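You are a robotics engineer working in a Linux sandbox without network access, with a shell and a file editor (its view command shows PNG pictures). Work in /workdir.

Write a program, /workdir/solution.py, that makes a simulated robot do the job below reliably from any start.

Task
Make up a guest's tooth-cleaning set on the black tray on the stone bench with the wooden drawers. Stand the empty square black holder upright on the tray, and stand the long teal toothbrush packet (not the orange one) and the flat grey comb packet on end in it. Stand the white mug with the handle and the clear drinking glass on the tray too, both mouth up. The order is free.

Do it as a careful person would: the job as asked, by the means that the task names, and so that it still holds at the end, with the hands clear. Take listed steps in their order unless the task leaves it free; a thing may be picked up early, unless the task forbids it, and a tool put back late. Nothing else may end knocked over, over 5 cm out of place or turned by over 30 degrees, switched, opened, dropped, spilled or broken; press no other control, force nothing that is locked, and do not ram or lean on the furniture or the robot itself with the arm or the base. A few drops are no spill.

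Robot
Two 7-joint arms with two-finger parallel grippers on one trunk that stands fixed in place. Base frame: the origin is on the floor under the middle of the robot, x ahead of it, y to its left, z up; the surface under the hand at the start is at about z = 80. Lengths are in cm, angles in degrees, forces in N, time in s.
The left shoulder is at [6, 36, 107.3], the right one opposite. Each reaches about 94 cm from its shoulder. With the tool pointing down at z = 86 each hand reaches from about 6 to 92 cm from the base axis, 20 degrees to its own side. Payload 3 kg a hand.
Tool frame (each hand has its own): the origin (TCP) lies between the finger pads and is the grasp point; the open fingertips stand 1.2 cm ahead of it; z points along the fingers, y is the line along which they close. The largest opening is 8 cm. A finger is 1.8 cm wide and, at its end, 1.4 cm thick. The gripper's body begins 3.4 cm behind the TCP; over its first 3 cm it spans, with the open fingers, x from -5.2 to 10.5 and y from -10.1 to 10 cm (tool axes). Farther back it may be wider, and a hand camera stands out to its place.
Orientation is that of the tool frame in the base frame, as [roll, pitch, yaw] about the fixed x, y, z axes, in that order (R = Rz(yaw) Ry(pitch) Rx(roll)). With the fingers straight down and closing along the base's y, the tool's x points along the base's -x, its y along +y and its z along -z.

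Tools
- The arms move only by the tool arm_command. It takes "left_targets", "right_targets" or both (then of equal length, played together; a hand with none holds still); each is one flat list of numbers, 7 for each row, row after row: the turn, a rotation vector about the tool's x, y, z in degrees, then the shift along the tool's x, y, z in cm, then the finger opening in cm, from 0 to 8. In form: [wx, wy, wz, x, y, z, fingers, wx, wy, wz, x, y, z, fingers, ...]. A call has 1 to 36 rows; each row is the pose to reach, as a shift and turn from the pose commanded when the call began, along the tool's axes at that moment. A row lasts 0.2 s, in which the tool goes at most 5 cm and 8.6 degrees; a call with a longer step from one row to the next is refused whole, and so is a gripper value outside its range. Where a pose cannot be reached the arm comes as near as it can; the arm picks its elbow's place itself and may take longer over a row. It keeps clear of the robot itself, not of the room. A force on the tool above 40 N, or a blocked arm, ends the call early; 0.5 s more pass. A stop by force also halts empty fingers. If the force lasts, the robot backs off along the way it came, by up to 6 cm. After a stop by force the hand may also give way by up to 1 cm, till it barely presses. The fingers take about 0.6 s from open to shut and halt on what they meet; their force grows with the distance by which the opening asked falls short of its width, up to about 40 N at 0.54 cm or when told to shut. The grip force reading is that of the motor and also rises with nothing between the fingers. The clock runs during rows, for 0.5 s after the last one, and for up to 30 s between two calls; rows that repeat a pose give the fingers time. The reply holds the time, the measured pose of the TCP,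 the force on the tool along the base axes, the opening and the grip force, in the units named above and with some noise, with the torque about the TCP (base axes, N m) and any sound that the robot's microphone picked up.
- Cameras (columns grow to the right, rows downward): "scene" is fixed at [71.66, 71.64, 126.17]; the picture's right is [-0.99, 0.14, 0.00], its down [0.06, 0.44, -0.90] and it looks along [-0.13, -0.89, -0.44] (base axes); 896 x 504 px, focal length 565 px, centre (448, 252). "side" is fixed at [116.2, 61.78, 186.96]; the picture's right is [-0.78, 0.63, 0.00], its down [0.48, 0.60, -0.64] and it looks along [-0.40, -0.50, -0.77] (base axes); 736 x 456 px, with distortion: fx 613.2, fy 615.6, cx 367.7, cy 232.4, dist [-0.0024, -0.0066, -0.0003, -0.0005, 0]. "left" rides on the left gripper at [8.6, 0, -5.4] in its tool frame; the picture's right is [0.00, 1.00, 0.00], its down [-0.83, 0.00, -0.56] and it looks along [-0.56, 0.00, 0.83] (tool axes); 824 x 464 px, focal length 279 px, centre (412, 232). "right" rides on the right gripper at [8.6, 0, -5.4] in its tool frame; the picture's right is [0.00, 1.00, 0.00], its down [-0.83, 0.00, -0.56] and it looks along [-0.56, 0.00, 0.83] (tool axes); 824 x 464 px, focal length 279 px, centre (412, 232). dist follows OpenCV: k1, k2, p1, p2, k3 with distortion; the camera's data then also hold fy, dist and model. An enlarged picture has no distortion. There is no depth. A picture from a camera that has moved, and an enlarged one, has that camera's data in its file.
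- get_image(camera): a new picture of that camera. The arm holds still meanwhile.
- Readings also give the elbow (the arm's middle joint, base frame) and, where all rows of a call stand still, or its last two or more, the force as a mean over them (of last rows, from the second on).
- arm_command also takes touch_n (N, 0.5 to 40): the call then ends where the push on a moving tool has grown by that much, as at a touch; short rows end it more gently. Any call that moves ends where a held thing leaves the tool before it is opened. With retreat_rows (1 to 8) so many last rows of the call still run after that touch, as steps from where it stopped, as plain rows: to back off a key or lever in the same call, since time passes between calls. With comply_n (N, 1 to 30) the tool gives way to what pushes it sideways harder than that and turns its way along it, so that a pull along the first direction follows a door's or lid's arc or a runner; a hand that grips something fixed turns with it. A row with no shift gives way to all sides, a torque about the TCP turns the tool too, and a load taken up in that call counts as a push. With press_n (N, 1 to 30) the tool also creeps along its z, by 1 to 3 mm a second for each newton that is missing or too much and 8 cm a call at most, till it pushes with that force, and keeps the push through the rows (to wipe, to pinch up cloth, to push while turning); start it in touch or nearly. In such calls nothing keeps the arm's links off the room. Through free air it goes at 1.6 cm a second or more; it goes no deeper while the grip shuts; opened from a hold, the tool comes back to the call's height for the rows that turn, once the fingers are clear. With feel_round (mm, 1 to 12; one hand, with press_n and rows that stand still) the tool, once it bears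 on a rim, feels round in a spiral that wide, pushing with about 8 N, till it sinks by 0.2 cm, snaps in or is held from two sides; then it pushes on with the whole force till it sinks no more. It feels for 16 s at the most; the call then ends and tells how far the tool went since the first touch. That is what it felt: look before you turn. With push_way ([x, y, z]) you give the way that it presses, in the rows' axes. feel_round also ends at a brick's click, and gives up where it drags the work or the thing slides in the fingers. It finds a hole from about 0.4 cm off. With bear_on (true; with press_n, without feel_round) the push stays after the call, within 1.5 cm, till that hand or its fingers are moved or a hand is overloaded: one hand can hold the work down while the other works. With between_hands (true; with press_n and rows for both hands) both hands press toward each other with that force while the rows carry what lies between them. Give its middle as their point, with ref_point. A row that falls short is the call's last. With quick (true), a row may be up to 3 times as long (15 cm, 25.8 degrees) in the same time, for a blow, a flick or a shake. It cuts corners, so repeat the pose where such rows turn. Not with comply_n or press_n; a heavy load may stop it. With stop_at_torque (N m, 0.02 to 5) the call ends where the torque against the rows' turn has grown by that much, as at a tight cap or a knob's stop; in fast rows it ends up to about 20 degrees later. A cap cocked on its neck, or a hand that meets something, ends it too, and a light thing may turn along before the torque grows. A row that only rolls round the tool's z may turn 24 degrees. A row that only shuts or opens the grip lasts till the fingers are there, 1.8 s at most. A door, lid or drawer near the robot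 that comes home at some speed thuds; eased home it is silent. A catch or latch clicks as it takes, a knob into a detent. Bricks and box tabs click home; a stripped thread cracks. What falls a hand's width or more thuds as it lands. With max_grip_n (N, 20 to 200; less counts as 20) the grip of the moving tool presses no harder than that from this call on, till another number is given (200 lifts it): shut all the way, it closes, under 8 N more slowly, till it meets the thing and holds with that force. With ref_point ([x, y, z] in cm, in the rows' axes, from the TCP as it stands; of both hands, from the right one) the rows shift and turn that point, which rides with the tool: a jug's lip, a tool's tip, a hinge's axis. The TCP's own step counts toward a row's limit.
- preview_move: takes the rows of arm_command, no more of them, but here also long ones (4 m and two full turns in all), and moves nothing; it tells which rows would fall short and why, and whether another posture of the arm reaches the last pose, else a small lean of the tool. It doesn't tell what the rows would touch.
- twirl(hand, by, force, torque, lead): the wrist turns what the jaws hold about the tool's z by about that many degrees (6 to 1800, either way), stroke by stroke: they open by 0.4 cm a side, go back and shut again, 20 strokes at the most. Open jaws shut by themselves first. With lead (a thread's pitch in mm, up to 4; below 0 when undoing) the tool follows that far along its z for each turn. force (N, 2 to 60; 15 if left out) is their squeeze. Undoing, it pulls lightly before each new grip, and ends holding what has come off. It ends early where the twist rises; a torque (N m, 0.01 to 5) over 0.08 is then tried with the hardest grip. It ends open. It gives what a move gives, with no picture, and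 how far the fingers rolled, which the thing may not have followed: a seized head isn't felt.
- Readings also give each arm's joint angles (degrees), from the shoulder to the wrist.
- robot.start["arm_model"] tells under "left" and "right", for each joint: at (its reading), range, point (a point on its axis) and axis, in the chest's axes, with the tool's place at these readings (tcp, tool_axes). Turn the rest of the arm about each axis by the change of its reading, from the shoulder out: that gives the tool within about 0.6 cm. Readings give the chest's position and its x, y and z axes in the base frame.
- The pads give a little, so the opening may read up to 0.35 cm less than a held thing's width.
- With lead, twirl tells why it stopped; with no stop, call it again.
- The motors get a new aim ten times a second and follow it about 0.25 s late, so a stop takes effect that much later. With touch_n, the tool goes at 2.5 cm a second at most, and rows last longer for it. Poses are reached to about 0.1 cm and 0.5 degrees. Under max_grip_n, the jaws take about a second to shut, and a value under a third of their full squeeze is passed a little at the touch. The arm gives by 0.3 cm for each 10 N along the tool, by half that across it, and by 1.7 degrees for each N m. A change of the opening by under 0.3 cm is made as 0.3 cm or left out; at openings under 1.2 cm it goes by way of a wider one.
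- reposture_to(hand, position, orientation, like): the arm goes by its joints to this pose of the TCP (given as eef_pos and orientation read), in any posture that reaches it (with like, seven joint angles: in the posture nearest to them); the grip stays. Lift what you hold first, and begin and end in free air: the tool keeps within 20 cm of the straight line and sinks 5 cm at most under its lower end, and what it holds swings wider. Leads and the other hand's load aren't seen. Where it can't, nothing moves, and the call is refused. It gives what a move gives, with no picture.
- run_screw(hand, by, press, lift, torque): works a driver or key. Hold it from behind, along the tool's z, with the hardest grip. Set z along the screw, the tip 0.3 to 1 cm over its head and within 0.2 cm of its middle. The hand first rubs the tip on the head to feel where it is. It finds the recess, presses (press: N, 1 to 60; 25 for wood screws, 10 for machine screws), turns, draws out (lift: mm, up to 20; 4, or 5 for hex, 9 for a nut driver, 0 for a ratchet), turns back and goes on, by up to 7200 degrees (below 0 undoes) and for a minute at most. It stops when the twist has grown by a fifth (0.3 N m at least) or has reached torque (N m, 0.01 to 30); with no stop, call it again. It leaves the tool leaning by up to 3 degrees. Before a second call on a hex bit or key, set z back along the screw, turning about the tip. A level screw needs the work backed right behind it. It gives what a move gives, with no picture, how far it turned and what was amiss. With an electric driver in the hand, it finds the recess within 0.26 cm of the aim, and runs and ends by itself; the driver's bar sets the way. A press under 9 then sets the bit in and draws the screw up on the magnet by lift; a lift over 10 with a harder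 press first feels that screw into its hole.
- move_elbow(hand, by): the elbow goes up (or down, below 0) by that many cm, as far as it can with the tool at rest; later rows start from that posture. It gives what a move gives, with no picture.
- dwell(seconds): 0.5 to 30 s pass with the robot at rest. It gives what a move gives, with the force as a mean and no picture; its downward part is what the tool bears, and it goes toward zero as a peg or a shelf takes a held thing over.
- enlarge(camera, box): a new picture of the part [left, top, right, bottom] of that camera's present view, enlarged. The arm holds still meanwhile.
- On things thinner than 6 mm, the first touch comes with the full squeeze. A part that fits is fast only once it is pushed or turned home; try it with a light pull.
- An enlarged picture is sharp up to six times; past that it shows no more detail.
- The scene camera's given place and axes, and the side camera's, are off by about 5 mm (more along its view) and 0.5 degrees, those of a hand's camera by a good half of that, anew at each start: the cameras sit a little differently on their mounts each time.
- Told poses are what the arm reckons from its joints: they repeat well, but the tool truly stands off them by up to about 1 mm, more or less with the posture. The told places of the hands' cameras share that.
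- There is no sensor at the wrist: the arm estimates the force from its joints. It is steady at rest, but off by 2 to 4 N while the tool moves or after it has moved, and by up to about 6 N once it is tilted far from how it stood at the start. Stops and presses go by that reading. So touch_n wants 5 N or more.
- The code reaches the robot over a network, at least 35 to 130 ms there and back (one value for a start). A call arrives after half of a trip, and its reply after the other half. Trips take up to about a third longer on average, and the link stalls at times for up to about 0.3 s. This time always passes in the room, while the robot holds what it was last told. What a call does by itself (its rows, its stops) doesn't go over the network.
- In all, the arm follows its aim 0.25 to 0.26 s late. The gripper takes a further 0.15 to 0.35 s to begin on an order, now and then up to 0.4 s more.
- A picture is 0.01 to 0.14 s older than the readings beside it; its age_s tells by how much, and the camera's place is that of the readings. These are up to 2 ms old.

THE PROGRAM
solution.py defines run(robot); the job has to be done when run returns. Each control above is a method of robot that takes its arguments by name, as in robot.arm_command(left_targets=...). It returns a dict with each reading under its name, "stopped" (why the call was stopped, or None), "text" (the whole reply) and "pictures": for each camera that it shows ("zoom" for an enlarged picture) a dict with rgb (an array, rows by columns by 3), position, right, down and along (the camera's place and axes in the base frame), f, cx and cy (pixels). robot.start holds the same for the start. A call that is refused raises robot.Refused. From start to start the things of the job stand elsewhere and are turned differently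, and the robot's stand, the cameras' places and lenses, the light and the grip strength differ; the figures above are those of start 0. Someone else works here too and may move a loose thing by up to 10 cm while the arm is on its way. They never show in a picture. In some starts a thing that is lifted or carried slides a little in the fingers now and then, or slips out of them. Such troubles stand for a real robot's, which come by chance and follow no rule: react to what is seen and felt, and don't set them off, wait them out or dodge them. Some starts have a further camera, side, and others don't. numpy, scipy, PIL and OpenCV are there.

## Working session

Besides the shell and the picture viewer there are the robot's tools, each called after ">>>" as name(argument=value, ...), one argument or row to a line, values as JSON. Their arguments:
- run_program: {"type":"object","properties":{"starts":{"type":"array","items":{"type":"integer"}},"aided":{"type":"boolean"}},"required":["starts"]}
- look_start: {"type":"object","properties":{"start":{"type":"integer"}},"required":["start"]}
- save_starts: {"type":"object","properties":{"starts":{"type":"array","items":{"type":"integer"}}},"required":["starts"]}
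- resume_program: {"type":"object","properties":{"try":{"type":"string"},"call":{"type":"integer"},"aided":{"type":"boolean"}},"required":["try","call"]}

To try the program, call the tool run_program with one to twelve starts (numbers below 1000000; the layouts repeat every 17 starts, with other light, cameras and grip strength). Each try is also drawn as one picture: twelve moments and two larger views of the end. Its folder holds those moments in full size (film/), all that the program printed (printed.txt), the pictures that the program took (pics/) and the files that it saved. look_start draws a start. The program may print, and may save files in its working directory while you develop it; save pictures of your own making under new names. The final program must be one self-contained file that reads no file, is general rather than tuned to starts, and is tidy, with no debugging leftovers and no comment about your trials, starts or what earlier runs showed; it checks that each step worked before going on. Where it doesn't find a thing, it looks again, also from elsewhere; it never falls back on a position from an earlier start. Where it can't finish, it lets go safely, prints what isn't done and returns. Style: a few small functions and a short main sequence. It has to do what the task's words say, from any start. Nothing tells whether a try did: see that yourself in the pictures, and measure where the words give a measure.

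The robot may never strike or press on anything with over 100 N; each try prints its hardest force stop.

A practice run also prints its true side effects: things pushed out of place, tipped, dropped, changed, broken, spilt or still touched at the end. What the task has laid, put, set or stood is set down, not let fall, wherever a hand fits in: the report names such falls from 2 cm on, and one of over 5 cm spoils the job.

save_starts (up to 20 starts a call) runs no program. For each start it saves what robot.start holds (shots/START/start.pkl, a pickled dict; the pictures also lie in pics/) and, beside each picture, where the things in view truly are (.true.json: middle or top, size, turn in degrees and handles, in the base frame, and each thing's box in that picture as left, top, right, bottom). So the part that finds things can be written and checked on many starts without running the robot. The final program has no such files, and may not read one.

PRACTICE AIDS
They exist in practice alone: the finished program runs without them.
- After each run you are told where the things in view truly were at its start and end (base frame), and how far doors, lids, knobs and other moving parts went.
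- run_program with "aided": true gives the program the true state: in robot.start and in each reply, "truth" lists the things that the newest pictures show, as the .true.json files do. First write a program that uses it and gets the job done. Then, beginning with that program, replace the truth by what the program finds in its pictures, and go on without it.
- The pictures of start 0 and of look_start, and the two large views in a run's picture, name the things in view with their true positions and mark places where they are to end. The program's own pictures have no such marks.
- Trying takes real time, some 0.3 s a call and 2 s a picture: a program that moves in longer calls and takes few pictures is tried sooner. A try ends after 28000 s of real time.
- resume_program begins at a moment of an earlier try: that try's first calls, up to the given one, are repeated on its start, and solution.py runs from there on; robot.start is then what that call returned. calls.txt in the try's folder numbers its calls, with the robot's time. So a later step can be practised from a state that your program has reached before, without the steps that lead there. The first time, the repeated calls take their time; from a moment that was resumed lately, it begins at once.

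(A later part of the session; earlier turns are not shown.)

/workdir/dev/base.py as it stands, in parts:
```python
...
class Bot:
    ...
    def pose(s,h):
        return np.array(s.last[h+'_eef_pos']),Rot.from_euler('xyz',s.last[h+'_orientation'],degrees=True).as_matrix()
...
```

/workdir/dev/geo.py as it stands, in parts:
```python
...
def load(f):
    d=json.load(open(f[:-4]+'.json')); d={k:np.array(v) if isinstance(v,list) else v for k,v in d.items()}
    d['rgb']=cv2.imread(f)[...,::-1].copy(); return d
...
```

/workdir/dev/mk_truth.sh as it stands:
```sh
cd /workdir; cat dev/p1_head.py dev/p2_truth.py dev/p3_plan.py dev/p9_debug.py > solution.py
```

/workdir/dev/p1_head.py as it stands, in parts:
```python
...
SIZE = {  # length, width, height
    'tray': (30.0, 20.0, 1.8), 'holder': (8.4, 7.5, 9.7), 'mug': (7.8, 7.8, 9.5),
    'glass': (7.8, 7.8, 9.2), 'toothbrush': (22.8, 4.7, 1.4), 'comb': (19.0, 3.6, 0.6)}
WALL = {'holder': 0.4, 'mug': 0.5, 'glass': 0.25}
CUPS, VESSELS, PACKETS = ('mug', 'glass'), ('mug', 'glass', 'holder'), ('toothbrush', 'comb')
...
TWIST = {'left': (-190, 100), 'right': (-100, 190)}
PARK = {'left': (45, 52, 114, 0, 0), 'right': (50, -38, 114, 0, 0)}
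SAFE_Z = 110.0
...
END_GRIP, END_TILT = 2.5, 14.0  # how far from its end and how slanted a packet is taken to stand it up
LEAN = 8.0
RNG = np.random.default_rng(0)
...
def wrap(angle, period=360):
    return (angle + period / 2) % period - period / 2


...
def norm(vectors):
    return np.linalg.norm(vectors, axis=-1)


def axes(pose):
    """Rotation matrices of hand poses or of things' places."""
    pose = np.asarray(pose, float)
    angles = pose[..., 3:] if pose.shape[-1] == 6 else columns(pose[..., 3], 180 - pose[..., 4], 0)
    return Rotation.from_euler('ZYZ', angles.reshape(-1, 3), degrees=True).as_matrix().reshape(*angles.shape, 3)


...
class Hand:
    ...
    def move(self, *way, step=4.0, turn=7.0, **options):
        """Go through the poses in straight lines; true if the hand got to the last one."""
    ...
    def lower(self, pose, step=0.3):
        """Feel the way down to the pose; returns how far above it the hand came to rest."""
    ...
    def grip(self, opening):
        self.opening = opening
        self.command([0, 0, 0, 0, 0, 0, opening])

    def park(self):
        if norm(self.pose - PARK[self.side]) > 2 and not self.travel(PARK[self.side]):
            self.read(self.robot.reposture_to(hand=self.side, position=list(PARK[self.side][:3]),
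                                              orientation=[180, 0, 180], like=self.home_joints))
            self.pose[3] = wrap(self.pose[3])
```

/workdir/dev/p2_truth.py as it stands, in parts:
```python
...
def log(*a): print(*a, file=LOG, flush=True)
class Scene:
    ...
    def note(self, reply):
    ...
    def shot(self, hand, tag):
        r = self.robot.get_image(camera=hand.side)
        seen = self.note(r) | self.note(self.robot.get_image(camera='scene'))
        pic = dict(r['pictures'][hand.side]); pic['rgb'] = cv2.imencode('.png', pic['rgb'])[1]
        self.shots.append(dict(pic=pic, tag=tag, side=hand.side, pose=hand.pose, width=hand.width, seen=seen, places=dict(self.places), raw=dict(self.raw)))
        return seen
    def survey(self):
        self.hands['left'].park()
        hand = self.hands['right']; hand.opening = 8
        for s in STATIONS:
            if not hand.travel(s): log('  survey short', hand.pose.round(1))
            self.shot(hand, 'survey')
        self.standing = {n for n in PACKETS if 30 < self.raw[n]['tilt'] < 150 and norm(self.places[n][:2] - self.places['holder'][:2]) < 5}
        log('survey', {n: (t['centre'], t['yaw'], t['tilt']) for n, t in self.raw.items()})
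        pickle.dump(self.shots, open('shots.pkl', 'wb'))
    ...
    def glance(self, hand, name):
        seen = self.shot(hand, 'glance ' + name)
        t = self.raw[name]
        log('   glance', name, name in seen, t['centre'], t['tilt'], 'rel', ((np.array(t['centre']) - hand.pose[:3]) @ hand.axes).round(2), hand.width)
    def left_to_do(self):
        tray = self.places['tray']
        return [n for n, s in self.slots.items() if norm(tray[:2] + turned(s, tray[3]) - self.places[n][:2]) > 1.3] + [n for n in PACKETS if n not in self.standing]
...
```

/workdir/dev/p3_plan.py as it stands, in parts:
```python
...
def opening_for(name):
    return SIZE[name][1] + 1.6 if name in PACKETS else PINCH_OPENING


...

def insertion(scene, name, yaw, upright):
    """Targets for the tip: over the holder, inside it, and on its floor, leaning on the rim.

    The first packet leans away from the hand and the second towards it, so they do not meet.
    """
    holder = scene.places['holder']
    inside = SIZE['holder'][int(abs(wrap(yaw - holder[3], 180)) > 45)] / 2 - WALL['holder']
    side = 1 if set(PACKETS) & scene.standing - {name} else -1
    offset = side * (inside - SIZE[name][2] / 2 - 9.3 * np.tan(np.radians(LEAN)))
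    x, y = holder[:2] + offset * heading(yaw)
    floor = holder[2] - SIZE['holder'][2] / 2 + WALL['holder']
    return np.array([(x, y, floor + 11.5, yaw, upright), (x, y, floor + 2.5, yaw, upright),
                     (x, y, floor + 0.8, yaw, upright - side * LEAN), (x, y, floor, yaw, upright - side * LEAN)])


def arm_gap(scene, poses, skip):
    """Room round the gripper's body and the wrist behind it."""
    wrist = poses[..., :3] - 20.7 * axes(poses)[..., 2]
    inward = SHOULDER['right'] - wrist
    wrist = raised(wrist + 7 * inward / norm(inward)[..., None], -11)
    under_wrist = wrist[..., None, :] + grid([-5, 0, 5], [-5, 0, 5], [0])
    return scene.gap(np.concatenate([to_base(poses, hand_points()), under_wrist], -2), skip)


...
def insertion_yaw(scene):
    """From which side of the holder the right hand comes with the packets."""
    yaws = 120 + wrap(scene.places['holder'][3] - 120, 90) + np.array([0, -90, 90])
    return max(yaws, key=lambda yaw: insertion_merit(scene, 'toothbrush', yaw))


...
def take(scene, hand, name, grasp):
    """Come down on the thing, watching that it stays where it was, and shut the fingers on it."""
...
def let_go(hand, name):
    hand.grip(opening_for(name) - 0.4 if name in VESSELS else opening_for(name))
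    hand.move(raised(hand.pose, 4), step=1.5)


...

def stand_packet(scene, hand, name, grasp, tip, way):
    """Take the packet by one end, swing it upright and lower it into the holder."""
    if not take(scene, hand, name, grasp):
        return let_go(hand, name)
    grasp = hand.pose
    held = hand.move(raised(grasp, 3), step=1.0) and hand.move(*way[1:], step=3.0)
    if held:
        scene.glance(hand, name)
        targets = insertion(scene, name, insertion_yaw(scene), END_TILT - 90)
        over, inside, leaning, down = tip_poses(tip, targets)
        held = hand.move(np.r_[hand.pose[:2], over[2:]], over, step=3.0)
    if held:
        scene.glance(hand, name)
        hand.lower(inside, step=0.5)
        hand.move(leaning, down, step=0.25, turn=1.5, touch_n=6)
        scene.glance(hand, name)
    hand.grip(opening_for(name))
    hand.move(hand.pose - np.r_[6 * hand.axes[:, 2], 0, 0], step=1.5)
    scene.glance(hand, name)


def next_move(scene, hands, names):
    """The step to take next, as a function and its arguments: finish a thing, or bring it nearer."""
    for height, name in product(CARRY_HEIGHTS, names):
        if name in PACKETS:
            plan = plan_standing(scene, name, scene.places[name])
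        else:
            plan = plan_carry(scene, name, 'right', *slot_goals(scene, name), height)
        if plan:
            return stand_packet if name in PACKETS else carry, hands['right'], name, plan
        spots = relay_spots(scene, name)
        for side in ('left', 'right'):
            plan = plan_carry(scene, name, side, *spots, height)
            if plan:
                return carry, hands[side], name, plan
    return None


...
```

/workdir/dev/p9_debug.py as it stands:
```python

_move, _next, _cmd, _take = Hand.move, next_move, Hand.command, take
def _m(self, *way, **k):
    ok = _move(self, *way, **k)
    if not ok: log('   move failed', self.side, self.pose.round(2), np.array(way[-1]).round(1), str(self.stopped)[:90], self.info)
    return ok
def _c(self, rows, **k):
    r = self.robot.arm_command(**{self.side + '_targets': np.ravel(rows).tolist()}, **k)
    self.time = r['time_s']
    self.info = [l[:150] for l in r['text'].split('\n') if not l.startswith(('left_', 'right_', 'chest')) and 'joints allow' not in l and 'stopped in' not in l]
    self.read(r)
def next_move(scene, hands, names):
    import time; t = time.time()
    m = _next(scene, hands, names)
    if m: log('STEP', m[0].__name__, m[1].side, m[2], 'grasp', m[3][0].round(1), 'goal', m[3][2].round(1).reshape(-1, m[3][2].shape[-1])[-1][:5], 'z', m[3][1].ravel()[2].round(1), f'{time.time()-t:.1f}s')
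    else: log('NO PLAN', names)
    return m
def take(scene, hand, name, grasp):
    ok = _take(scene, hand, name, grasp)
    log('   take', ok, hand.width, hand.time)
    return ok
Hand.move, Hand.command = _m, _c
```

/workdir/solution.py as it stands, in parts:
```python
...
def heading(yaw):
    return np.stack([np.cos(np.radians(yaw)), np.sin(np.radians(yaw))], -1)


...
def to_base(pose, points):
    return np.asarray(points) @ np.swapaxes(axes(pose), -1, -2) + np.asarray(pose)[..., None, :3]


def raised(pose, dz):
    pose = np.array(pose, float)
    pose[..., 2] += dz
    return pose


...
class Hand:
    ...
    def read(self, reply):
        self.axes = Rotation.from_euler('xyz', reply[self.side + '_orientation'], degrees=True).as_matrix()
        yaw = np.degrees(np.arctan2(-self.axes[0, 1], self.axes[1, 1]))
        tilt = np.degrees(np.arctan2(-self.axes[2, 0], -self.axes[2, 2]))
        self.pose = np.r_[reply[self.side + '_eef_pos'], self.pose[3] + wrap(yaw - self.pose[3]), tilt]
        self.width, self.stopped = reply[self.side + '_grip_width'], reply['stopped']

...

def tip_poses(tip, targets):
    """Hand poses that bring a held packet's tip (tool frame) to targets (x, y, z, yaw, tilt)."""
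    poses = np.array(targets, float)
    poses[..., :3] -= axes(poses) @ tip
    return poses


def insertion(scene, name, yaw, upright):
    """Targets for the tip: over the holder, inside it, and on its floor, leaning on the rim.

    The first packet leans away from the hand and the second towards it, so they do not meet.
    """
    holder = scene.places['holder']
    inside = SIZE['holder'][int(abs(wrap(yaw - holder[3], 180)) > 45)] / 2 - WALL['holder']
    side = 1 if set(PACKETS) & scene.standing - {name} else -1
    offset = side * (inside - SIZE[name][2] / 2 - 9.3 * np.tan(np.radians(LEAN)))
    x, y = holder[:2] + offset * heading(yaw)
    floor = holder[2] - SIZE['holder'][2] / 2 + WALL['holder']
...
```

View /workdir/runs/006_start17/film.png

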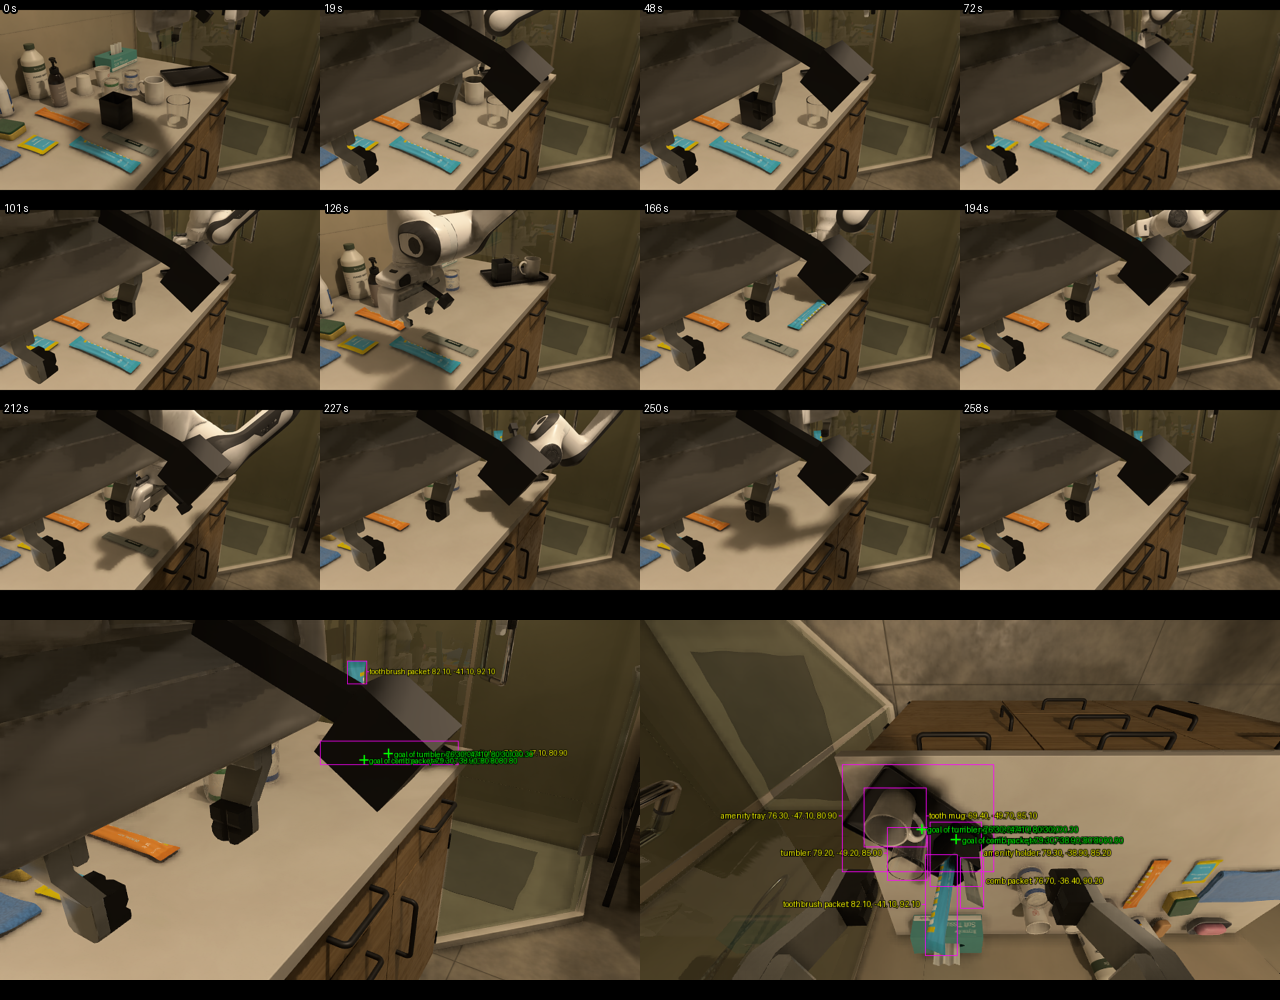

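```bash
cd /workdir; python3 -c "
import pickle,numpy as np
for s in range(17):
    d=pickle.load(open(f'shots/{s}/start.pkl','rb'))
    p=d['pictures']
    print(s, {k:(np.round(v['position']).astype(int).tolist(), np.round(v['along'],2).tolist()) for k,v in p.items() if k in('scene',)}, p['right']['rgb'].shape, round(p['right']['f']), np.round(d['left_eef_pos']),np.round(d['right_eef_pos']), 'side' in p)
print(p['right'].keys())
"
cat > dev/show.py <<'E'
import sys,pickle,cv2,numpy as np
run=sys.argv[1]; idx=[int(i) for i in sys.argv[2:]]
S=pickle.load(open(f'/workdir/runs/{run}/shots.pkl','rb'))
if not idx:
    print([(i,s['tag']) for i,s in enumerate(S) if s['tag']!='survey']); sys.exit()
ims=[]
for i in idx:
    im=cv2.imdecode(S[i]['pic']['rgb'],1)[...,::-1].copy()
    im=cv2.resize(im,(800,450),interpolation=cv2.INTER_AREA)
    cv2.putText(im,f"{i} {S[i]['tag']}",(5,20),0,0.6,(0,255,255),1); ims.append(im)
while len(ims)%2: ims.append(ims[0]*0)
cv2.imwrite('/tmp/v.png',np.vstack([np.hstack(ims[i:i+2]) for i in range(0,len(ims),2)]))
E
python3 dev/show.py 006_start29
```

```text
0 {'scene': ([72, 72, 126], [-0.13, -0.89, -0.44])} (464, 824, 3) 279 [ 55.  15. 109.] [ 58. -36. 111.] True
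1 {'scene': ([72, 75, 129], [-0.21, -0.85, -0.49])} (464, 824, 3) 279 [ 50.  19. 105.] [ 47. -28. 106.] True
2 {'scene': ([44, 99, 142], [0.16, -0.89, -0.43])} (464, 824, 3) 279 [ 53.  15. 106.] [ 57. -38. 105.] True
3 {'scene': ([12, 59, 124], [0.63, -0.68, -0.38])} (464, 824, 3) 279 [ 55.  17. 111.] [ 61. -32. 102.] True
4 {'scene': ([39, 76, 120], [0.32, -0.87, -0.38])} (464, 824, 3) 279 [ 54.  18. 108.] [ 54. -30. 108.] True
5 {'scene': ([87, 64, 128], [-0.37, -0.81, -0.46])} (464, 824, 3) 279 [ 57.  14. 108.] [ 43. -38. 105.] True
6 {'scene': ([108, 91, 139], [-0.57, -0.7, -0.43])} (464, 824, 3) 279 [ 40.  60. 103.] [ 57. -29. 104.] True
7 {'scene': ([109, 65, 118], [-0.63, -0.69, -0.36])} (464, 824, 3) 279 [ 56.  22. 110.] [ 55. -17. 111.] True
8 {'scene': ([95, 65, 128], [-0.48, -0.73, -0.48])} (464, 824, 3) 279 [ 60.  24. 104.] [ 50. -25. 109.] True
9 {'scene': ([79, 79, 116], [-0.29, -0.89, -0.34])} (464, 824, 3) 279 [ 56.  24. 102.] [ 59. -32. 104.] True
10 {'scene': ([-9, -64, 131], [0.76, 0.47, -0.45])} (464, 824, 3) 279 [ 66.  18. 107.] [ 55. -34. 108.] True
11 {'scene': ([68, 75, 120], [-0.13, -0.92, -0.37])} (464, 824, 3) 279 [ 58.  20. 104.] [ 52. -27. 107.] True
12 {'scene': ([94, 66, 129], [-0.46, -0.74, -0.49])} (464, 824, 3) 279 [ 56.  16. 106.] [ 59. -26. 109.] True
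13 {'scene': ([72, 66, 128], [-0.2, -0.86, -0.47])} (464, 824, 3) 279 [ 65.  15. 105.] [ 42. -30. 107.] True
14 {'scene': ([14, 100, 142], [0.41, -0.82, -0.41])} (464, 824, 3) 279 [ 63.  20. 106.] [ 53. -19. 104.] True
15 {'scene': ([36, 75, 114], [0.42, -0.86, -0.28])} (464, 824, 3) 279 [ 58.  28. 107.] [ 47. -25. 105.] True
16 {'scene': ([108, 59, 120], [-0.59, -0.72, -0.37])} (464, 824, 3) 279 [ 61.  13. 109.] [ 56. -39. 108.] True
dict_keys(['position', 'right', 'down', 'along', 'f', 'cx', 'cy', 'age_s', 'rgb'])
[(3, 'confirm glass'), (4, 'confirm glass'), (5, 'glance glass'), (9, 'confirm mug'), (10, 'confirm mug'), (11, 'glance mug'), (15, 'confirm holder'), (16, 'confirm holder'), (17, 'glance holder'), (21, 'confirm toothbrush'), (22, 'confirm toothbrush'), (23, 'glance toothbrush'), (24, 'glance toothbrush'), (25, 'glance toothbrush'), (26, 'glance toothbrush'), (30, 'confirm comb'), (31, 'confirm comb'), (35, 'confirm comb'), (36, 'confirm comb'), (37, 'glance comb'), (41, 'confirm comb'), (42, 'confirm comb'), (43, 'glance comb'), (44, 'glance comb'), (45, 'glance comb'), (46, 'glance comb')]
```

```bash
cd /workdir; python3 dev/show.py 006_start29 0 2 18 20 23 24
```

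```text
(no output)
```

View /tmp/v.png

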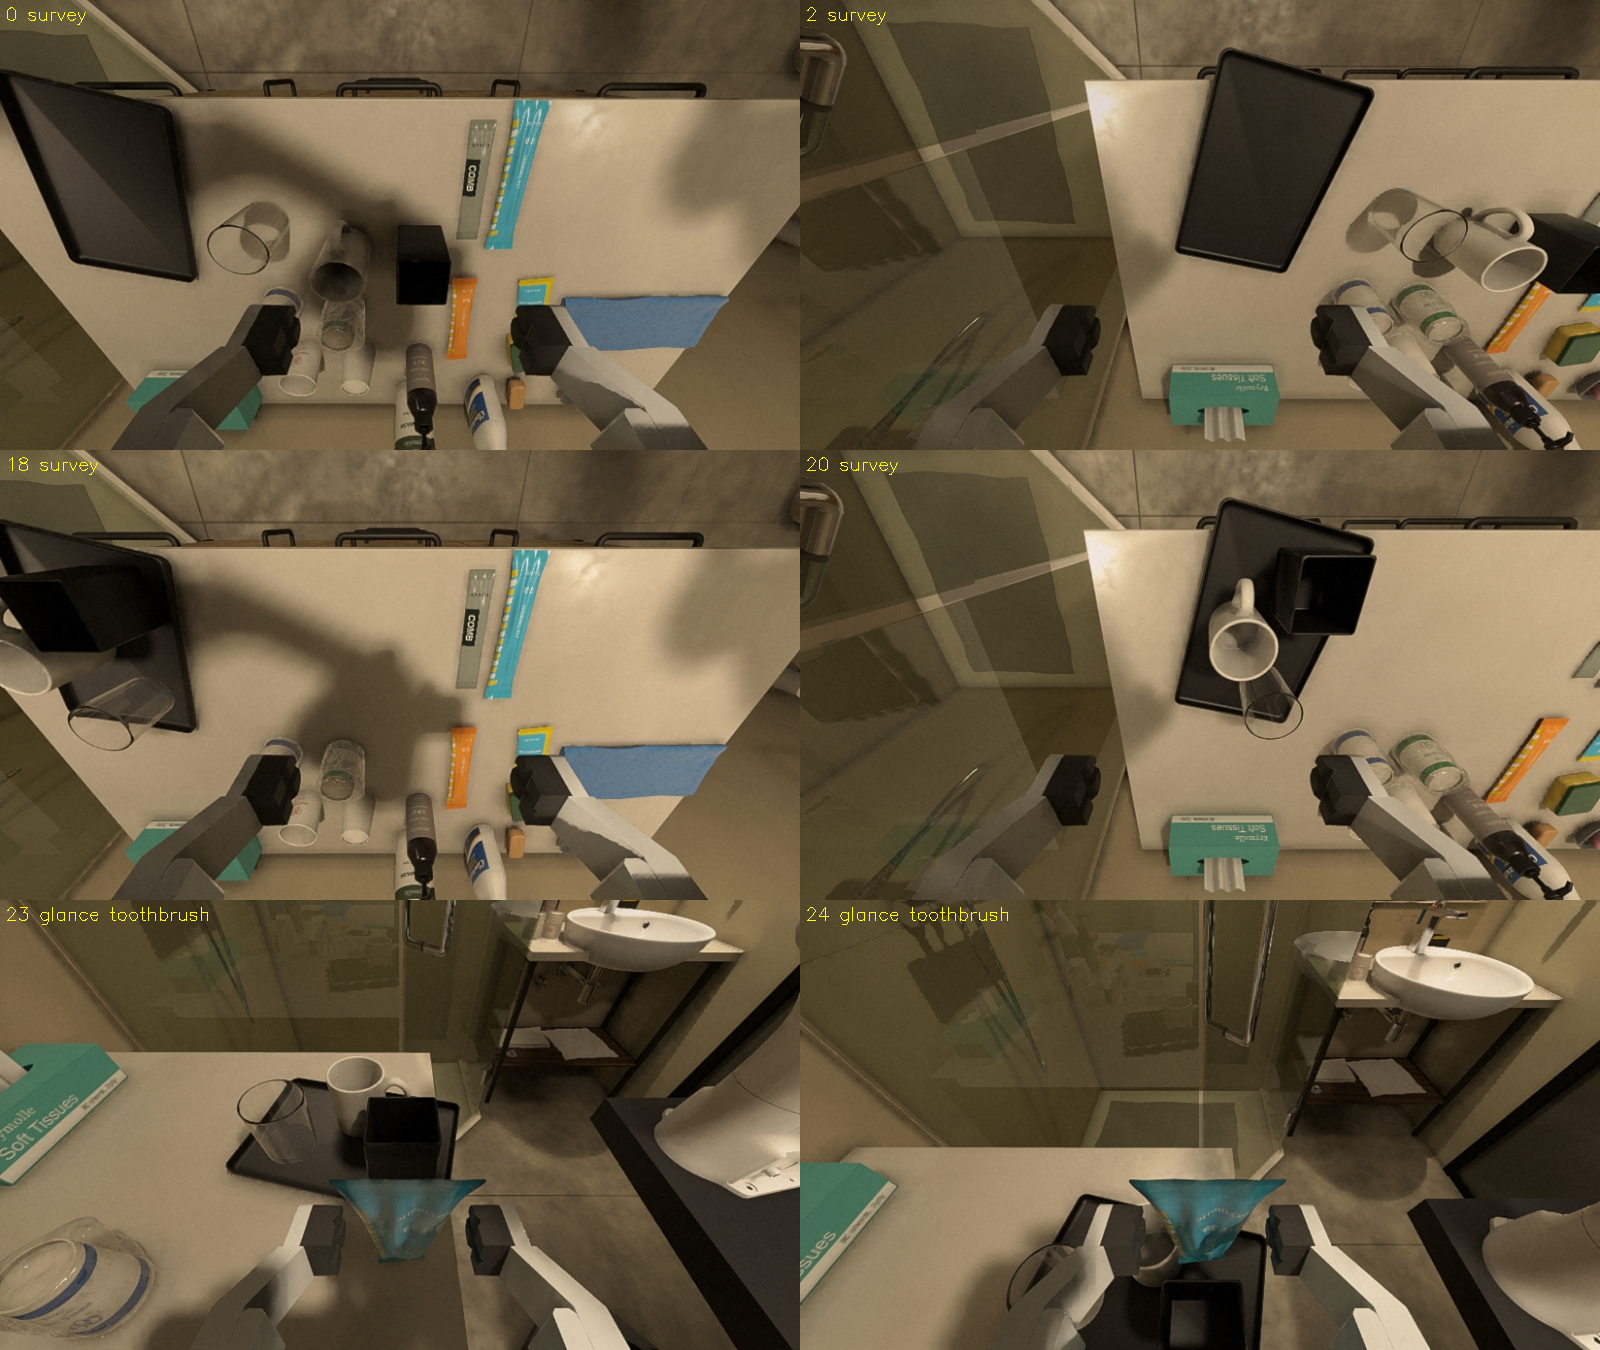

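```bash
cd /workdir; sed -n 140,166p runs/006_start19/calls.txt | tr '\n' ';'; python3 dev/show.py 006_start19
```

```text
140 195.2 s arm_command;141 195.3 s get_image;142 195.4 s get_image;143 199.7 s arm_command;144 203.9 s arm_command;145 204.0 s get_image;146 204.1 s get_image;147 205.3 s arm_command;148 206.9 s arm_command;149 207.0 s get_image;150 207.1 s get_image;151 212.0 s arm_command;152 212.1 s get_image;153 212.2 s get_image;154 215.0 s arm_command;155 215.1 s get_image;156 215.2 s get_image;157 218.1 s arm_command;158 218.2 s get_image;159 218.3 s get_image;160 220.4 s arm_command;161 224.6 s arm_command;162 224.7 s get_image;163 224.8 s get_image;164 225.9 s arm_command;165 226.0 s get_image;166 226.1 s get_image;[(3, 'confirm mug'), (4, 'confirm mug'), (8, 'confirm mug'), (9, 'confirm mug'), (10, 'glance mug'), (14, 'confirm glass'), (15, 'confirm glass'), (16, 'glance glass'), (20, 'confirm holder'), (21, 'confirm holder'), (22, 'glance holder'), (26, 'confirm toothbrush'), (27, 'confirm toothbrush'), (28, 'glance toothbrush'), (32, 'confirm toothbrush'), (33, 'confirm toothbrush'), (34, 'glance toothbrush'), (35, 'glance toothbrush'), (36, 'glance toothbrush'), (37, 'glance toothbrush'), (41, 'confirm comb'), (42, 'confirm comb'), (43, 'glance comb'), (47, 'confirm comb'), (48, 'confirm comb'), (49, 'glance comb'), (50, 'glance comb'), (51, 'glance comb'), (52, 'glance comb')]
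```

```bash
cd /workdir; cat dev/p1_head.py > solution.py; cat >> solution.py <<'E'

def tell(robot, tag):
    out = {}
    for cam in ('scene', 'side', 'right', 'left'):
        try: r = robot.get_image(camera=cam)
        except Exception: continue
        for t in r.get('truth', []):
            if 'centre' in t and t['name'] in ('toothbrush packet', 'amenity holder') and t['centre'][0] < 85: out[t['name'][:5]] = (t['centre'], t['tilt'])
        if len(out) == 2: break
    print(tag, r['time_s'], out, r['right_grip_width'], r['right_force'])

def run(robot):
    hand = Hand(robot, 'right'); hand.opening = 0
    tell(robot, 'before')
    print(hand.pose.round(2))
    hand.grip(4.9); tell(robot, 'open 4.9')
    robot.dwell(seconds=2); tell(robot, 'wait')
    hand.grip(6.3); tell(robot, 'open 6.3')
    robot.dwell(seconds=2); tell(robot, 'wait')
    hand.move(hand.pose - np.r_[6 * hand.axes[:, 2], 0, 0], step=1.5); tell(robot, 'back')
E
```

```text
(no output)
```

>>> resume_program(
  try="006_start19",
  call=146,
  aided=true,
)

```text
start 19: the program crashed; ended at 204 s after 1 calls; force stops 0; side effects: toothbrush is still touched; picture: runs/007_start19/film.png
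truly, at the start (base frame, cm): amenity holder middle [76.0, 3.0, 84.8], turned 180.0 degrees; amenity tray top [64.7, -28.7, 80.3], turned 84.0 degrees; toothbrush packet middle [68.0, 19.0, 80.7], turned -90.0 degrees; spare amenity holder top [76.0, 3.0, 80.4], turned 180.0 degrees; comb packet middle [65.0, 13.5, 80.3], turned 89.0 degrees; tooth mug middle [74.2, -9.0, 84.7], turned 180.0 degrees; tumbler middle [61.6, 0.4, 84.6], turned 72.0 degrees; amenity tray middle [64.7, -28.7, 80.9], turned 84.0 degrees; blue-banded cup's bag middle [89.0, -23.1, 84.8]; blue-banded cup middle [89.0, -23.0, 84.2], turned 30.0 degrees
truly, at the end (base frame, cm): amenity holder middle [57.0, -24.7, 85.2], turned -170.0 degrees; amenity tray top [64.7, -28.7, 80.3], turned 84.0 degrees; toothbrush packet middle [57.4, -27.6, 92.1], turned 10.0 degrees; spare amenity holder top [57.0, -24.7, 80.8], turned -170.0 degrees; comb packet middle [65.0, 13.5, 80.3], turned 89.0 degrees; tooth mug middle [71.9, -25.9, 85.1], turned 177.0 degrees; tumbler middle [64.3, -32.4, 85.0], turned 70.0 degrees; amenity tray middle [64.7, -28.7, 80.9], turned 84.0 degrees; blue-banded cup's bag middle [89.0, -23.1, 84.8]; blue-banded cup middle [89.0, -23.0, 84.2], turned 30.0 degrees; green-banded cup middle [90.0, -11.0, 84.2], turned 100.0 degrees; green-banded cup's bag middle [90.0, -11.0, 84.8]; comb drawer middle [73.6, -44.2, 66.5], slid to 0.0 (shut 0.0, open 38.0)
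truly, parts that move: cup drawer slides from 0 (shut) to 380 (open) mm: 0 at the start, 0 to 0 on the way, 0 at the end; spare soap pump slides from 0 (shut) to 13 (open) mm: -0 at the start, -0 to -0 on the way, -0 at the end; comb drawer slides from 0 (shut) to 380 (open) mm: 0 at the start, 0 to 0 on the way, 0 at the end; dental kit drawer slides from 0 (shut) to 380 (open) mm: 0 at the start, 0 to 0 on the way, 0 at the end; tissue drawer slides from 0 (shut) to 380 (open) mm: 0 at the start, 0 to 0 on the way, 0 at the end
Traceback (most recent call last):
  File "solution.py", line 206, in run
    tell(robot, 'before')
    ~~~~^^^^^^^^^^^^^^^^^
  File "solution.py", line 202, in tell
    print(tag, r['time_s'], out, r['right_grip_width'], r['right_force'])
               ~^^^^^^^^^^
KeyError: 'time_s'
```

```bash
cd /workdir; sed -i "s/print(tag, r\['time_s'\], out, .*/print(tag, out)/" solution.py
```

```text
(no output)
```

>>> resume_program(
  try="006_start19",
  call=146,
  aided=true,
)

```text
start 19: the program ran to its end; ended at 214 s after 11 calls; force stops 0; side effects: none; picture: runs/008_start19/film.png
truly, at the start (base frame, cm): amenity holder middle [76.0, 3.0, 84.8], turned 180.0 degrees; amenity tray top [64.7, -28.7, 80.3], turned 84.0 degrees; toothbrush packet middle [68.0, 19.0, 80.7], turned -90.0 degrees; spare amenity holder top [76.0, 3.0, 80.4], turned 180.0 degrees; comb packet middle [65.0, 13.5, 80.3], turned 89.0 degrees; tooth mug middle [74.2, -9.0, 84.7], turned 180.0 degrees; tumbler middle [61.6, 0.4, 84.6], turned 72.0 degrees; amenity tray middle [64.7, -28.7, 80.9], turned 84.0 degrees; blue-banded cup's bag middle [89.0, -23.1, 84.8]; blue-banded cup middle [89.0, -23.0, 84.2], turned 30.0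 degrees
truly, at the end (base frame, cm): amenity holder middle [57.0, -24.6, 85.2], turned -170.0 degrees; amenity tray top [64.7, -28.7, 80.3], turned 84.0 degrees; toothbrush packet middle [57.2, -27.5, 90.4], turned 10.0 degrees; spare amenity holder top [57.0, -24.6, 80.8], turned -170.0 degrees; comb packet middle [65.0, 13.5, 80.3], turned 89.0 degrees; tooth mug middle [71.9, -25.9, 85.1], turned 177.0 degrees; tumbler middle [64.3, -32.4, 85.0], turned 70.0 degrees; amenity tray middle [64.7, -28.7, 80.9], turned 84.0 degrees; blue-banded cup's bag middle [89.0, -23.1, 84.8]; blue-banded cup middle [89.0, -23.0, 84.2], turned 30.0 degrees; green-banded cup middle [90.0, -11.0, 84.2], turned 100.0 degrees; green-banded cup's bag middle [90.0, -11.0, 84.8]
truly, parts that move: comb drawer slides from 0 (shut) to 380 (open) mm: 0 at the start, 0 to 0 on the way, 0 at the end
before {'ameni': ([57.0, -24.7, 85.2], 0), 'tooth': ([57.4, -27.6, 92.1], 82)}
[ 57.59 -28.16 101.05  99.61 -67.9 ]
open 4.9 {'ameni': ([57.0, -24.6, 85.2], 0), 'tooth': ([57.2, -27.5, 90.4], 57)}
wait {'ameni': ([57.0, -24.6, 85.2], 0), 'tooth': ([57.2, -27.5, 90.4], 57)}
open 6.3 {'ameni': ([57.0, -24.6, 85.2], 0), 'tooth': ([57.2, -27.5, 90.4], 57)}
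wait {'ameni': ([57.0, -24.6, 85.2], 0), 'tooth': ([57.2, -27.5, 90.4], 57)}
back {'ameni': ([57.0, -24.6, 85.2], 0), 'tooth': ([57.2, -27.5, 90.4], 57)}
```

```bash
cd /workdir; python3 - <<'E'
s=open('solution.py').read()
s=s[:s.index('def run(robot)')]
s+='''
def tip_poses(tip, targets):
    poses = np.array(targets, float)
    poses[..., :3] -= axes(poses) @ tip
    return poses
def run(robot):
    hand = Hand(robot, 'right'); hand.opening = 0
    tip = np.array([-8.5, 0.1, 2.83]) + 11.4 * np.array([-np.cos(np.radians(14)), 0, np.sin(np.radians(14))])
    t0 = np.r_[to_base(hand.pose, tip[None])[0], hand.pose[3:]]
    print(t0.round(2))
    lean, gap, dz = 8, 0.35, -0.1
    t = t0.copy(); t[:2] += (gap - 9.3 * (np.tan(np.radians(8)) - np.tan(np.radians(lean)))) * heading(t0[3]); t[4] -= 8 - lean
    hand.move(*tip_poses(tip, [raised(t0, 0.4), raised(t, 0.4), raised(t, dz)]), step=0.2, turn=1)
    tell(robot, 'before')
    hand.grip(6.3); tell(robot, 'open 6.3')
    robot.dwell(seconds=5); tell(robot, 'wait')
'''
open('solution.py','w').write(s)
E
```

```text
(no output)
```

>>> resume_program(
  try="006_start19",
  call=146,
  aided=true,
)

```text
start 19: the program ran to its end; ended at 214 s after 6 calls; force stops 0; side effects: none; picture: runs/009_start19/film.png
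truly, at the start (base frame, cm): amenity holder middle [76.0, 3.0, 84.8], turned 180.0 degrees; amenity tray top [64.7, -28.7, 80.3], turned 84.0 degrees; toothbrush packet middle [68.0, 19.0, 80.7], turned -90.0 degrees; spare amenity holder top [76.0, 3.0, 80.4], turned 180.0 degrees; comb packet middle [65.0, 13.5, 80.3], turned 89.0 degrees; tooth mug middle [74.2, -9.0, 84.7], turned 180.0 degrees; tumbler middle [61.6, 0.4, 84.6], turned 72.0 degrees; amenity tray middle [64.7, -28.7, 80.9], turned 84.0 degrees; blue-banded cup's bag middle [89.0, -23.1, 84.8]; blue-banded cup middle [89.0, -23.0, 84.2], turned 30.0 degrees
truly, at the end (base frame, cm): amenity holder middle [57.0, -24.6, 85.2], turned -170.0 degrees; amenity tray top [64.7, -28.7, 80.3], turned 84.0 degrees; toothbrush packet middle [57.4, -27.4, 90.4], turned 10.0 degrees; spare amenity holder top [57.0, -24.6, 80.8], turned -170.0 degrees; comb packet middle [65.0, 13.5, 80.3], turned 89.0 degrees; tooth mug middle [71.9, -25.9, 85.1], turned 177.0 degrees; tumbler middle [64.3, -32.4, 85.0], turned 70.0 degrees; amenity tray middle [64.7, -28.7, 80.9], turned 84.0 degrees; blue-banded cup's bag middle [89.0, -23.1, 84.8]; blue-banded cup middle [89.0, -23.0, 84.2], turned 30.0 degrees; green-banded cup middle [90.0, -11.0, 84.2], turned 100.0 degrees; green-banded cup's bag middle [90.0, -11.0, 84.8]; comb drawer middle [73.6, -44.2, 66.5], slid to 0.0 (shut 0.0, open 38.0)
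truly, parts that move: comb drawer slides from 0 (shut) to 380 (open) mm: 0 at the start, 0 to 0 on the way, 0 at the end
[ 57.13 -26.03  80.82  99.61 -67.9 ]
before {'ameni': ([57.0, -24.6, 85.2], 0), 'tooth': ([57.3, -27.2, 92.1], 82)}
open 6.3 {'ameni': ([57.0, -24.6, 85.2], 0), 'tooth': ([57.4, -27.4, 90.4], 57)}
wait {'ameni': ([57.0, -24.6, 85.2], 0), 'tooth': ([57.4, -27.4, 90.4], 57)}
```

```bash
cd /workdir; sed -i "s/lean, gap, dz = .*/lean, gap, dz = 4, 0.15, -0.1/" solution.py
```

```text
(no output)
```

>>> resume_program(
  try="006_start19",
  call=146,
  aided=true,
)

```text
start 19: the program ran to its end; ended at 214 s after 6 calls; force stops 0; side effects: none; picture: runs/010_start19/film.png
truly, at the start (base frame, cm): amenity holder middle [76.0, 3.0, 84.8], turned 180.0 degrees; amenity tray top [64.7, -28.7, 80.3], turned 84.0 degrees; toothbrush packet middle [68.0, 19.0, 80.7], turned -90.0 degrees; spare amenity holder top [76.0, 3.0, 80.4], turned 180.0 degrees; comb packet middle [65.0, 13.5, 80.3], turned 89.0 degrees; tooth mug middle [74.2, -9.0, 84.7], turned 180.0 degrees; tumbler middle [61.6, 0.4, 84.6], turned 72.0 degrees; amenity tray middle [64.7, -28.7, 80.9], turned 84.0 degrees; blue-banded cup's bag middle [89.0, -23.1, 84.8]; blue-banded cup middle [89.0, -23.0, 84.2], turned 30.0 degrees
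truly, at the end (base frame, cm): amenity holder middle [57.0, -24.6, 85.2], turned -170.0 degrees; amenity tray top [64.7, -28.7, 80.3], turned 84.0 degrees; toothbrush packet middle [57.3, -27.5, 90.4], turned 10.0 degrees; spare amenity holder top [57.0, -24.6, 80.8], turned -170.0 degrees; comb packet middle [65.0, 13.5, 80.3], turned 89.0 degrees; tooth mug middle [71.9, -25.9, 85.1], turned 177.0 degrees; tumbler middle [64.3, -32.4, 85.0], turned 70.0 degrees; amenity tray middle [64.7, -28.7, 80.9], turned 84.0 degrees; blue-banded cup's bag middle [89.0, -23.1, 84.8]; blue-banded cup middle [89.0, -23.0, 84.2], turned 30.0 degrees; green-banded cup middle [90.0, -11.0, 84.2], turned 100.0 degrees; green-banded cup's bag middle [90.0, -11.0, 84.8]; comb drawer middle [73.6, -44.2, 66.5], slid to 0.0 (shut 0.0, open 38.0)
truly, parts that move: comb drawer slides from 0 (shut) to 380 (open) mm: 0 at the start, 0 to 0 on the way, 0 at the end
[ 57.13 -26.03  80.82  99.61 -67.9 ]
before {'ameni': ([57.0, -24.7, 85.2], 0), 'tooth': ([57.3, -27.2, 92.2], 86)}
open 6.3 {'ameni': ([57.0, -24.6, 85.2], 0), 'tooth': ([57.3, -27.5, 90.4], 57)}
wait {'ameni': ([57.0, -24.6, 85.2], 0), 'tooth': ([57.3, -27.5, 90.4], 57)}
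```

```bash
cd /workdir; sed -i "s/lean, gap, dz = .*/lean, gap, dz = 0, 0.25, -0.05/" solution.py; python3 dev/show.py 006_start19 35 36 37 51
```

```text
(no output)
```

>>> resume_program(
  try="006_start19",
  call=146,
  aided=true,
)

```text
start 19: the program ran to its end; ended at 215 s after 6 calls; force stops 0; side effects: none; picture: runs/011_start19/film.png
truly, at the start (base frame, cm): amenity holder middle [76.0, 3.0, 84.8], turned 180.0 degrees; amenity tray top [64.7, -28.7, 80.3], turned 84.0 degrees; toothbrush packet middle [68.0, 19.0, 80.7], turned -90.0 degrees; spare amenity holder top [76.0, 3.0, 80.4], turned 180.0 degrees; comb packet middle [65.0, 13.5, 80.3], turned 89.0 degrees; tooth mug middle [74.2, -9.0, 84.7], turned 180.0 degrees; tumbler middle [61.6, 0.4, 84.6], turned 72.0 degrees; amenity tray middle [64.7, -28.7, 80.9], turned 84.0 degrees; blue-banded cup's bag middle [89.0, -23.1, 84.8]; blue-banded cup middle [89.0, -23.0, 84.2], turned 30.0 degrees
truly, at the end (base frame, cm): amenity holder middle [57.0, -24.7, 85.2], turned -170.0 degrees; amenity tray top [64.7, -28.7, 80.3], turned 84.0 degrees; toothbrush packet middle [57.2, -27.5, 92.2], turned 10.0 degrees; spare amenity holder top [57.0, -24.7, 80.8], turned -170.0 degrees; comb packet middle [65.0, 13.5, 80.3], turned 89.0 degrees; tooth mug middle [71.9, -25.9, 85.1], turned 177.0 degrees; tumbler middle [64.3, -32.4, 85.0], turned 70.0 degrees; amenity tray middle [64.7, -28.7, 80.9], turned 84.0 degrees; blue-banded cup's bag middle [89.0, -23.1, 84.8]; blue-banded cup middle [89.0, -23.0, 84.2], turned 30.0 degrees; green-banded cup middle [90.0, -11.0, 84.2], turned 100.0 degrees; green-banded cup's bag middle [90.0, -11.0, 84.8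]; comb drawer middle [73.6, -44.2, 66.5], slid to 0.0 (shut 0.0, open 38.0)
truly, parts that move: comb drawer slides from 0 (shut) to 380 (open) mm: 0 at the start, 0 to 0 on the way, 0 at the end
[ 57.13 -26.03  80.82  99.61 -67.9 ]
before {'ameni': ([57.0, -24.7, 85.2], 0), 'tooth': ([57.3, -27.0, 92.2], 90)}
open 6.3 {'ameni': ([57.0, -24.7, 85.2], 0), 'tooth': ([57.2, -27.4, 92.2], 88)}
wait {'ameni': ([57.0, -24.7, 85.2], 0), 'tooth': ([57.2, -27.5, 92.2], 87)}
```

View /tmp/v.png

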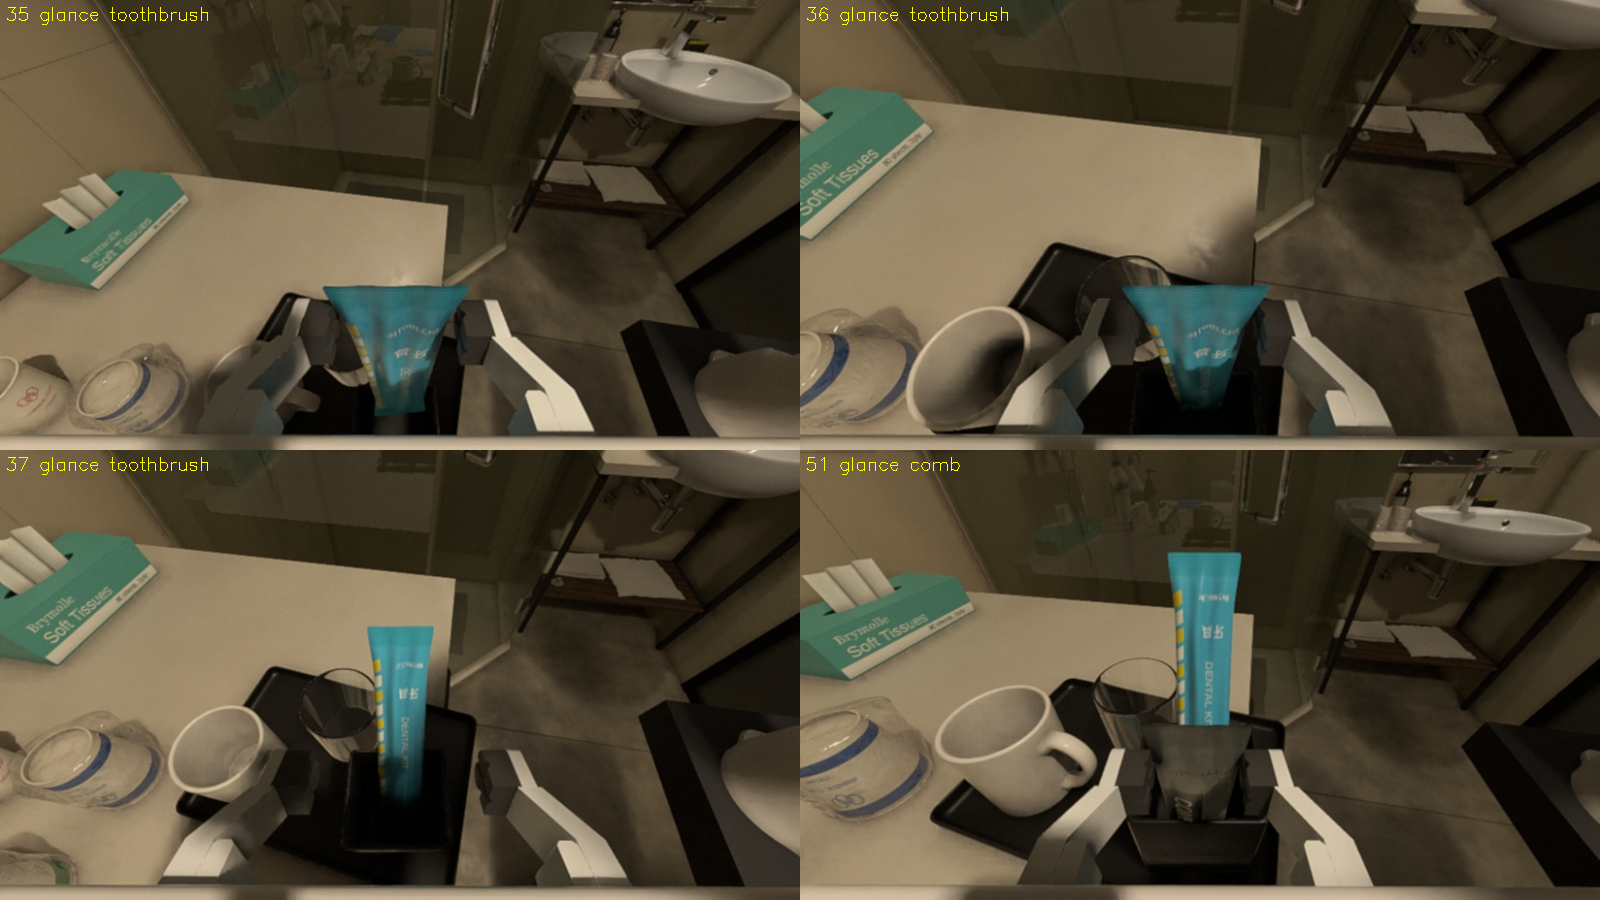

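```bash
cd /workdir; python3 - <<'E'
import re
p=open('dev/p1_head.py').read()
p=p.replace("PARK = {'left': (45, 52, 114, 0, 0)","PARK = {'left': (28, 44, 110, 0, 0)").replace("LEAN = 8.0","LEAN = 2.0")
open('dev/p1_head.py','w').write(p)

p=open('dev/p3_plan.py').read()
a=p.index('def insertion(scene'); b=p.index('def arm_gap')
p=p[:a]+'''def insertion(scene, name, yaw, upright):
    """Targets for the tip: over the holder, inside it, by its wall, and on its floor.

    The first packet goes to the wall away from the hand and the second to the near one.
    """
    holder = scene.places['holder']
    inside = SIZE['holder'][int(abs(wrap(yaw - holder[3], 180)) > 45)] / 2 - WALL['holder'] - SIZE[name][2] / 2
    side = 1 if set(PACKETS) & scene.standing - {name} else -1
    middle, by_wall = holder[:2] + side * np.array([[inside - 1.6], [inside - 0.55]]) * heading(yaw)
    floor = holder[2] - SIZE['holder'][2] / 2 + WALL['holder']
    return np.array([(*middle, floor + 11.5, yaw, upright), (*middle, floor + 6.5, yaw, upright),
                     (*by_wall, floor + 3, yaw, upright - side * LEAN), (*by_wall, floor, yaw, upright - side * LEAN)])


'''+p[b:]
a=p.index('def stand_packet'); b=p.index('def next_move')
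p=p[:a]+'''def stand_packet(scene, hand, name, grasp, tip, way):
    """Take the packet by one end, swing it upright and lower it into the holder."""
    if not take(scene, hand, name, grasp):
        return let_go(hand, name)
    grasp = hand.pose
    held = hand.move(raised(grasp, 3), step=1.0) and hand.move(*way[1:], step=3.0)
    for _ in range(2):
        if held:
            tip, upright = scene.held(hand, name, tip)
            over, inside, leaning, down = tip_poses(tip, insertion(scene, name, insertion_yaw(scene), upright))
            held = hand.move(np.r_[hand.pose[:2], over[2:]], over, step=3.0)
    if held:
        hand.lower(inside, step=0.5)
        scene.glance(hand, name)
        hand.move(leaning, down, step=0.3, turn=1.5, touch_n=6)
        scene.glance(hand, name)
    hand.grip(opening_for(name))
    hand.move(hand.pose - np.r_[6 * hand.axes[:, 2], 0, 0], step=1.5)
    scene.glance(hand, name)


'''+p[b:]
open('dev/p3_plan.py','w').write(p)

p=open('dev/p2_truth.py').read()
p=p.replace("""        seen = self.note(r) | self.note(self.robot.get_image(camera='scene'))
""","""        seen = self.note(r)
        for cam in ('scene', 'side'):
            if len(seen) < 6 and cam in self.robot.start['pictures']: seen |= self.note(self.robot.get_image(camera=cam))
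""")
p=p.replace("""    def left_to_do(self):""","""    def held(self, hand, name, tip):
        seen = self.shot(hand, 'held ' + name)
        t = self.raw[name]
        rel = (np.array(t['centre']) - hand.pose[:3]) @ hand.axes
        slant = END_TILT
        if name in seen:
            slant = abs(t['tilt'] - 90)
            half = SIZE[name][0] / 2
            g = tip - (2 * half - END_GRIP) * np.array([-np.cos(np.radians(END_TILT)), 0, np.sin(np.radians(END_TILT))]) if not hasattr(self, 'g' + name) else getattr(self, 'g' + name)
            setattr(self, 'g' + name, g)
            d = (rel - g) / norm(rel - g)
            tip = rel + half * d
            slant = np.degrees(np.arctan2(d[2], -d[0]))
        log('   held', name, name in seen, t['centre'], t['tilt'], 'rel', rel.round(2), 'slant', round(slant, 1), hand.width)
        return tip, slant - 90
    def left_to_do(self):""")
p=p.replace("""        self.hands['left'].park()
""","""        self.hands['left'].park()
        for n in PACKETS: self.__dict__.pop('g' + n, 0)
""")
p=p.replace("norm(self.places[n][:2] - self.places['holder'][:2]) < 5}","norm(self.places[n][:2] - self.places['holder'][:2]) < 5.5}")
open('dev/p2_truth.py','w').write(p)
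E
sh dev/mk_truth.sh
```

```text
(no output)
```

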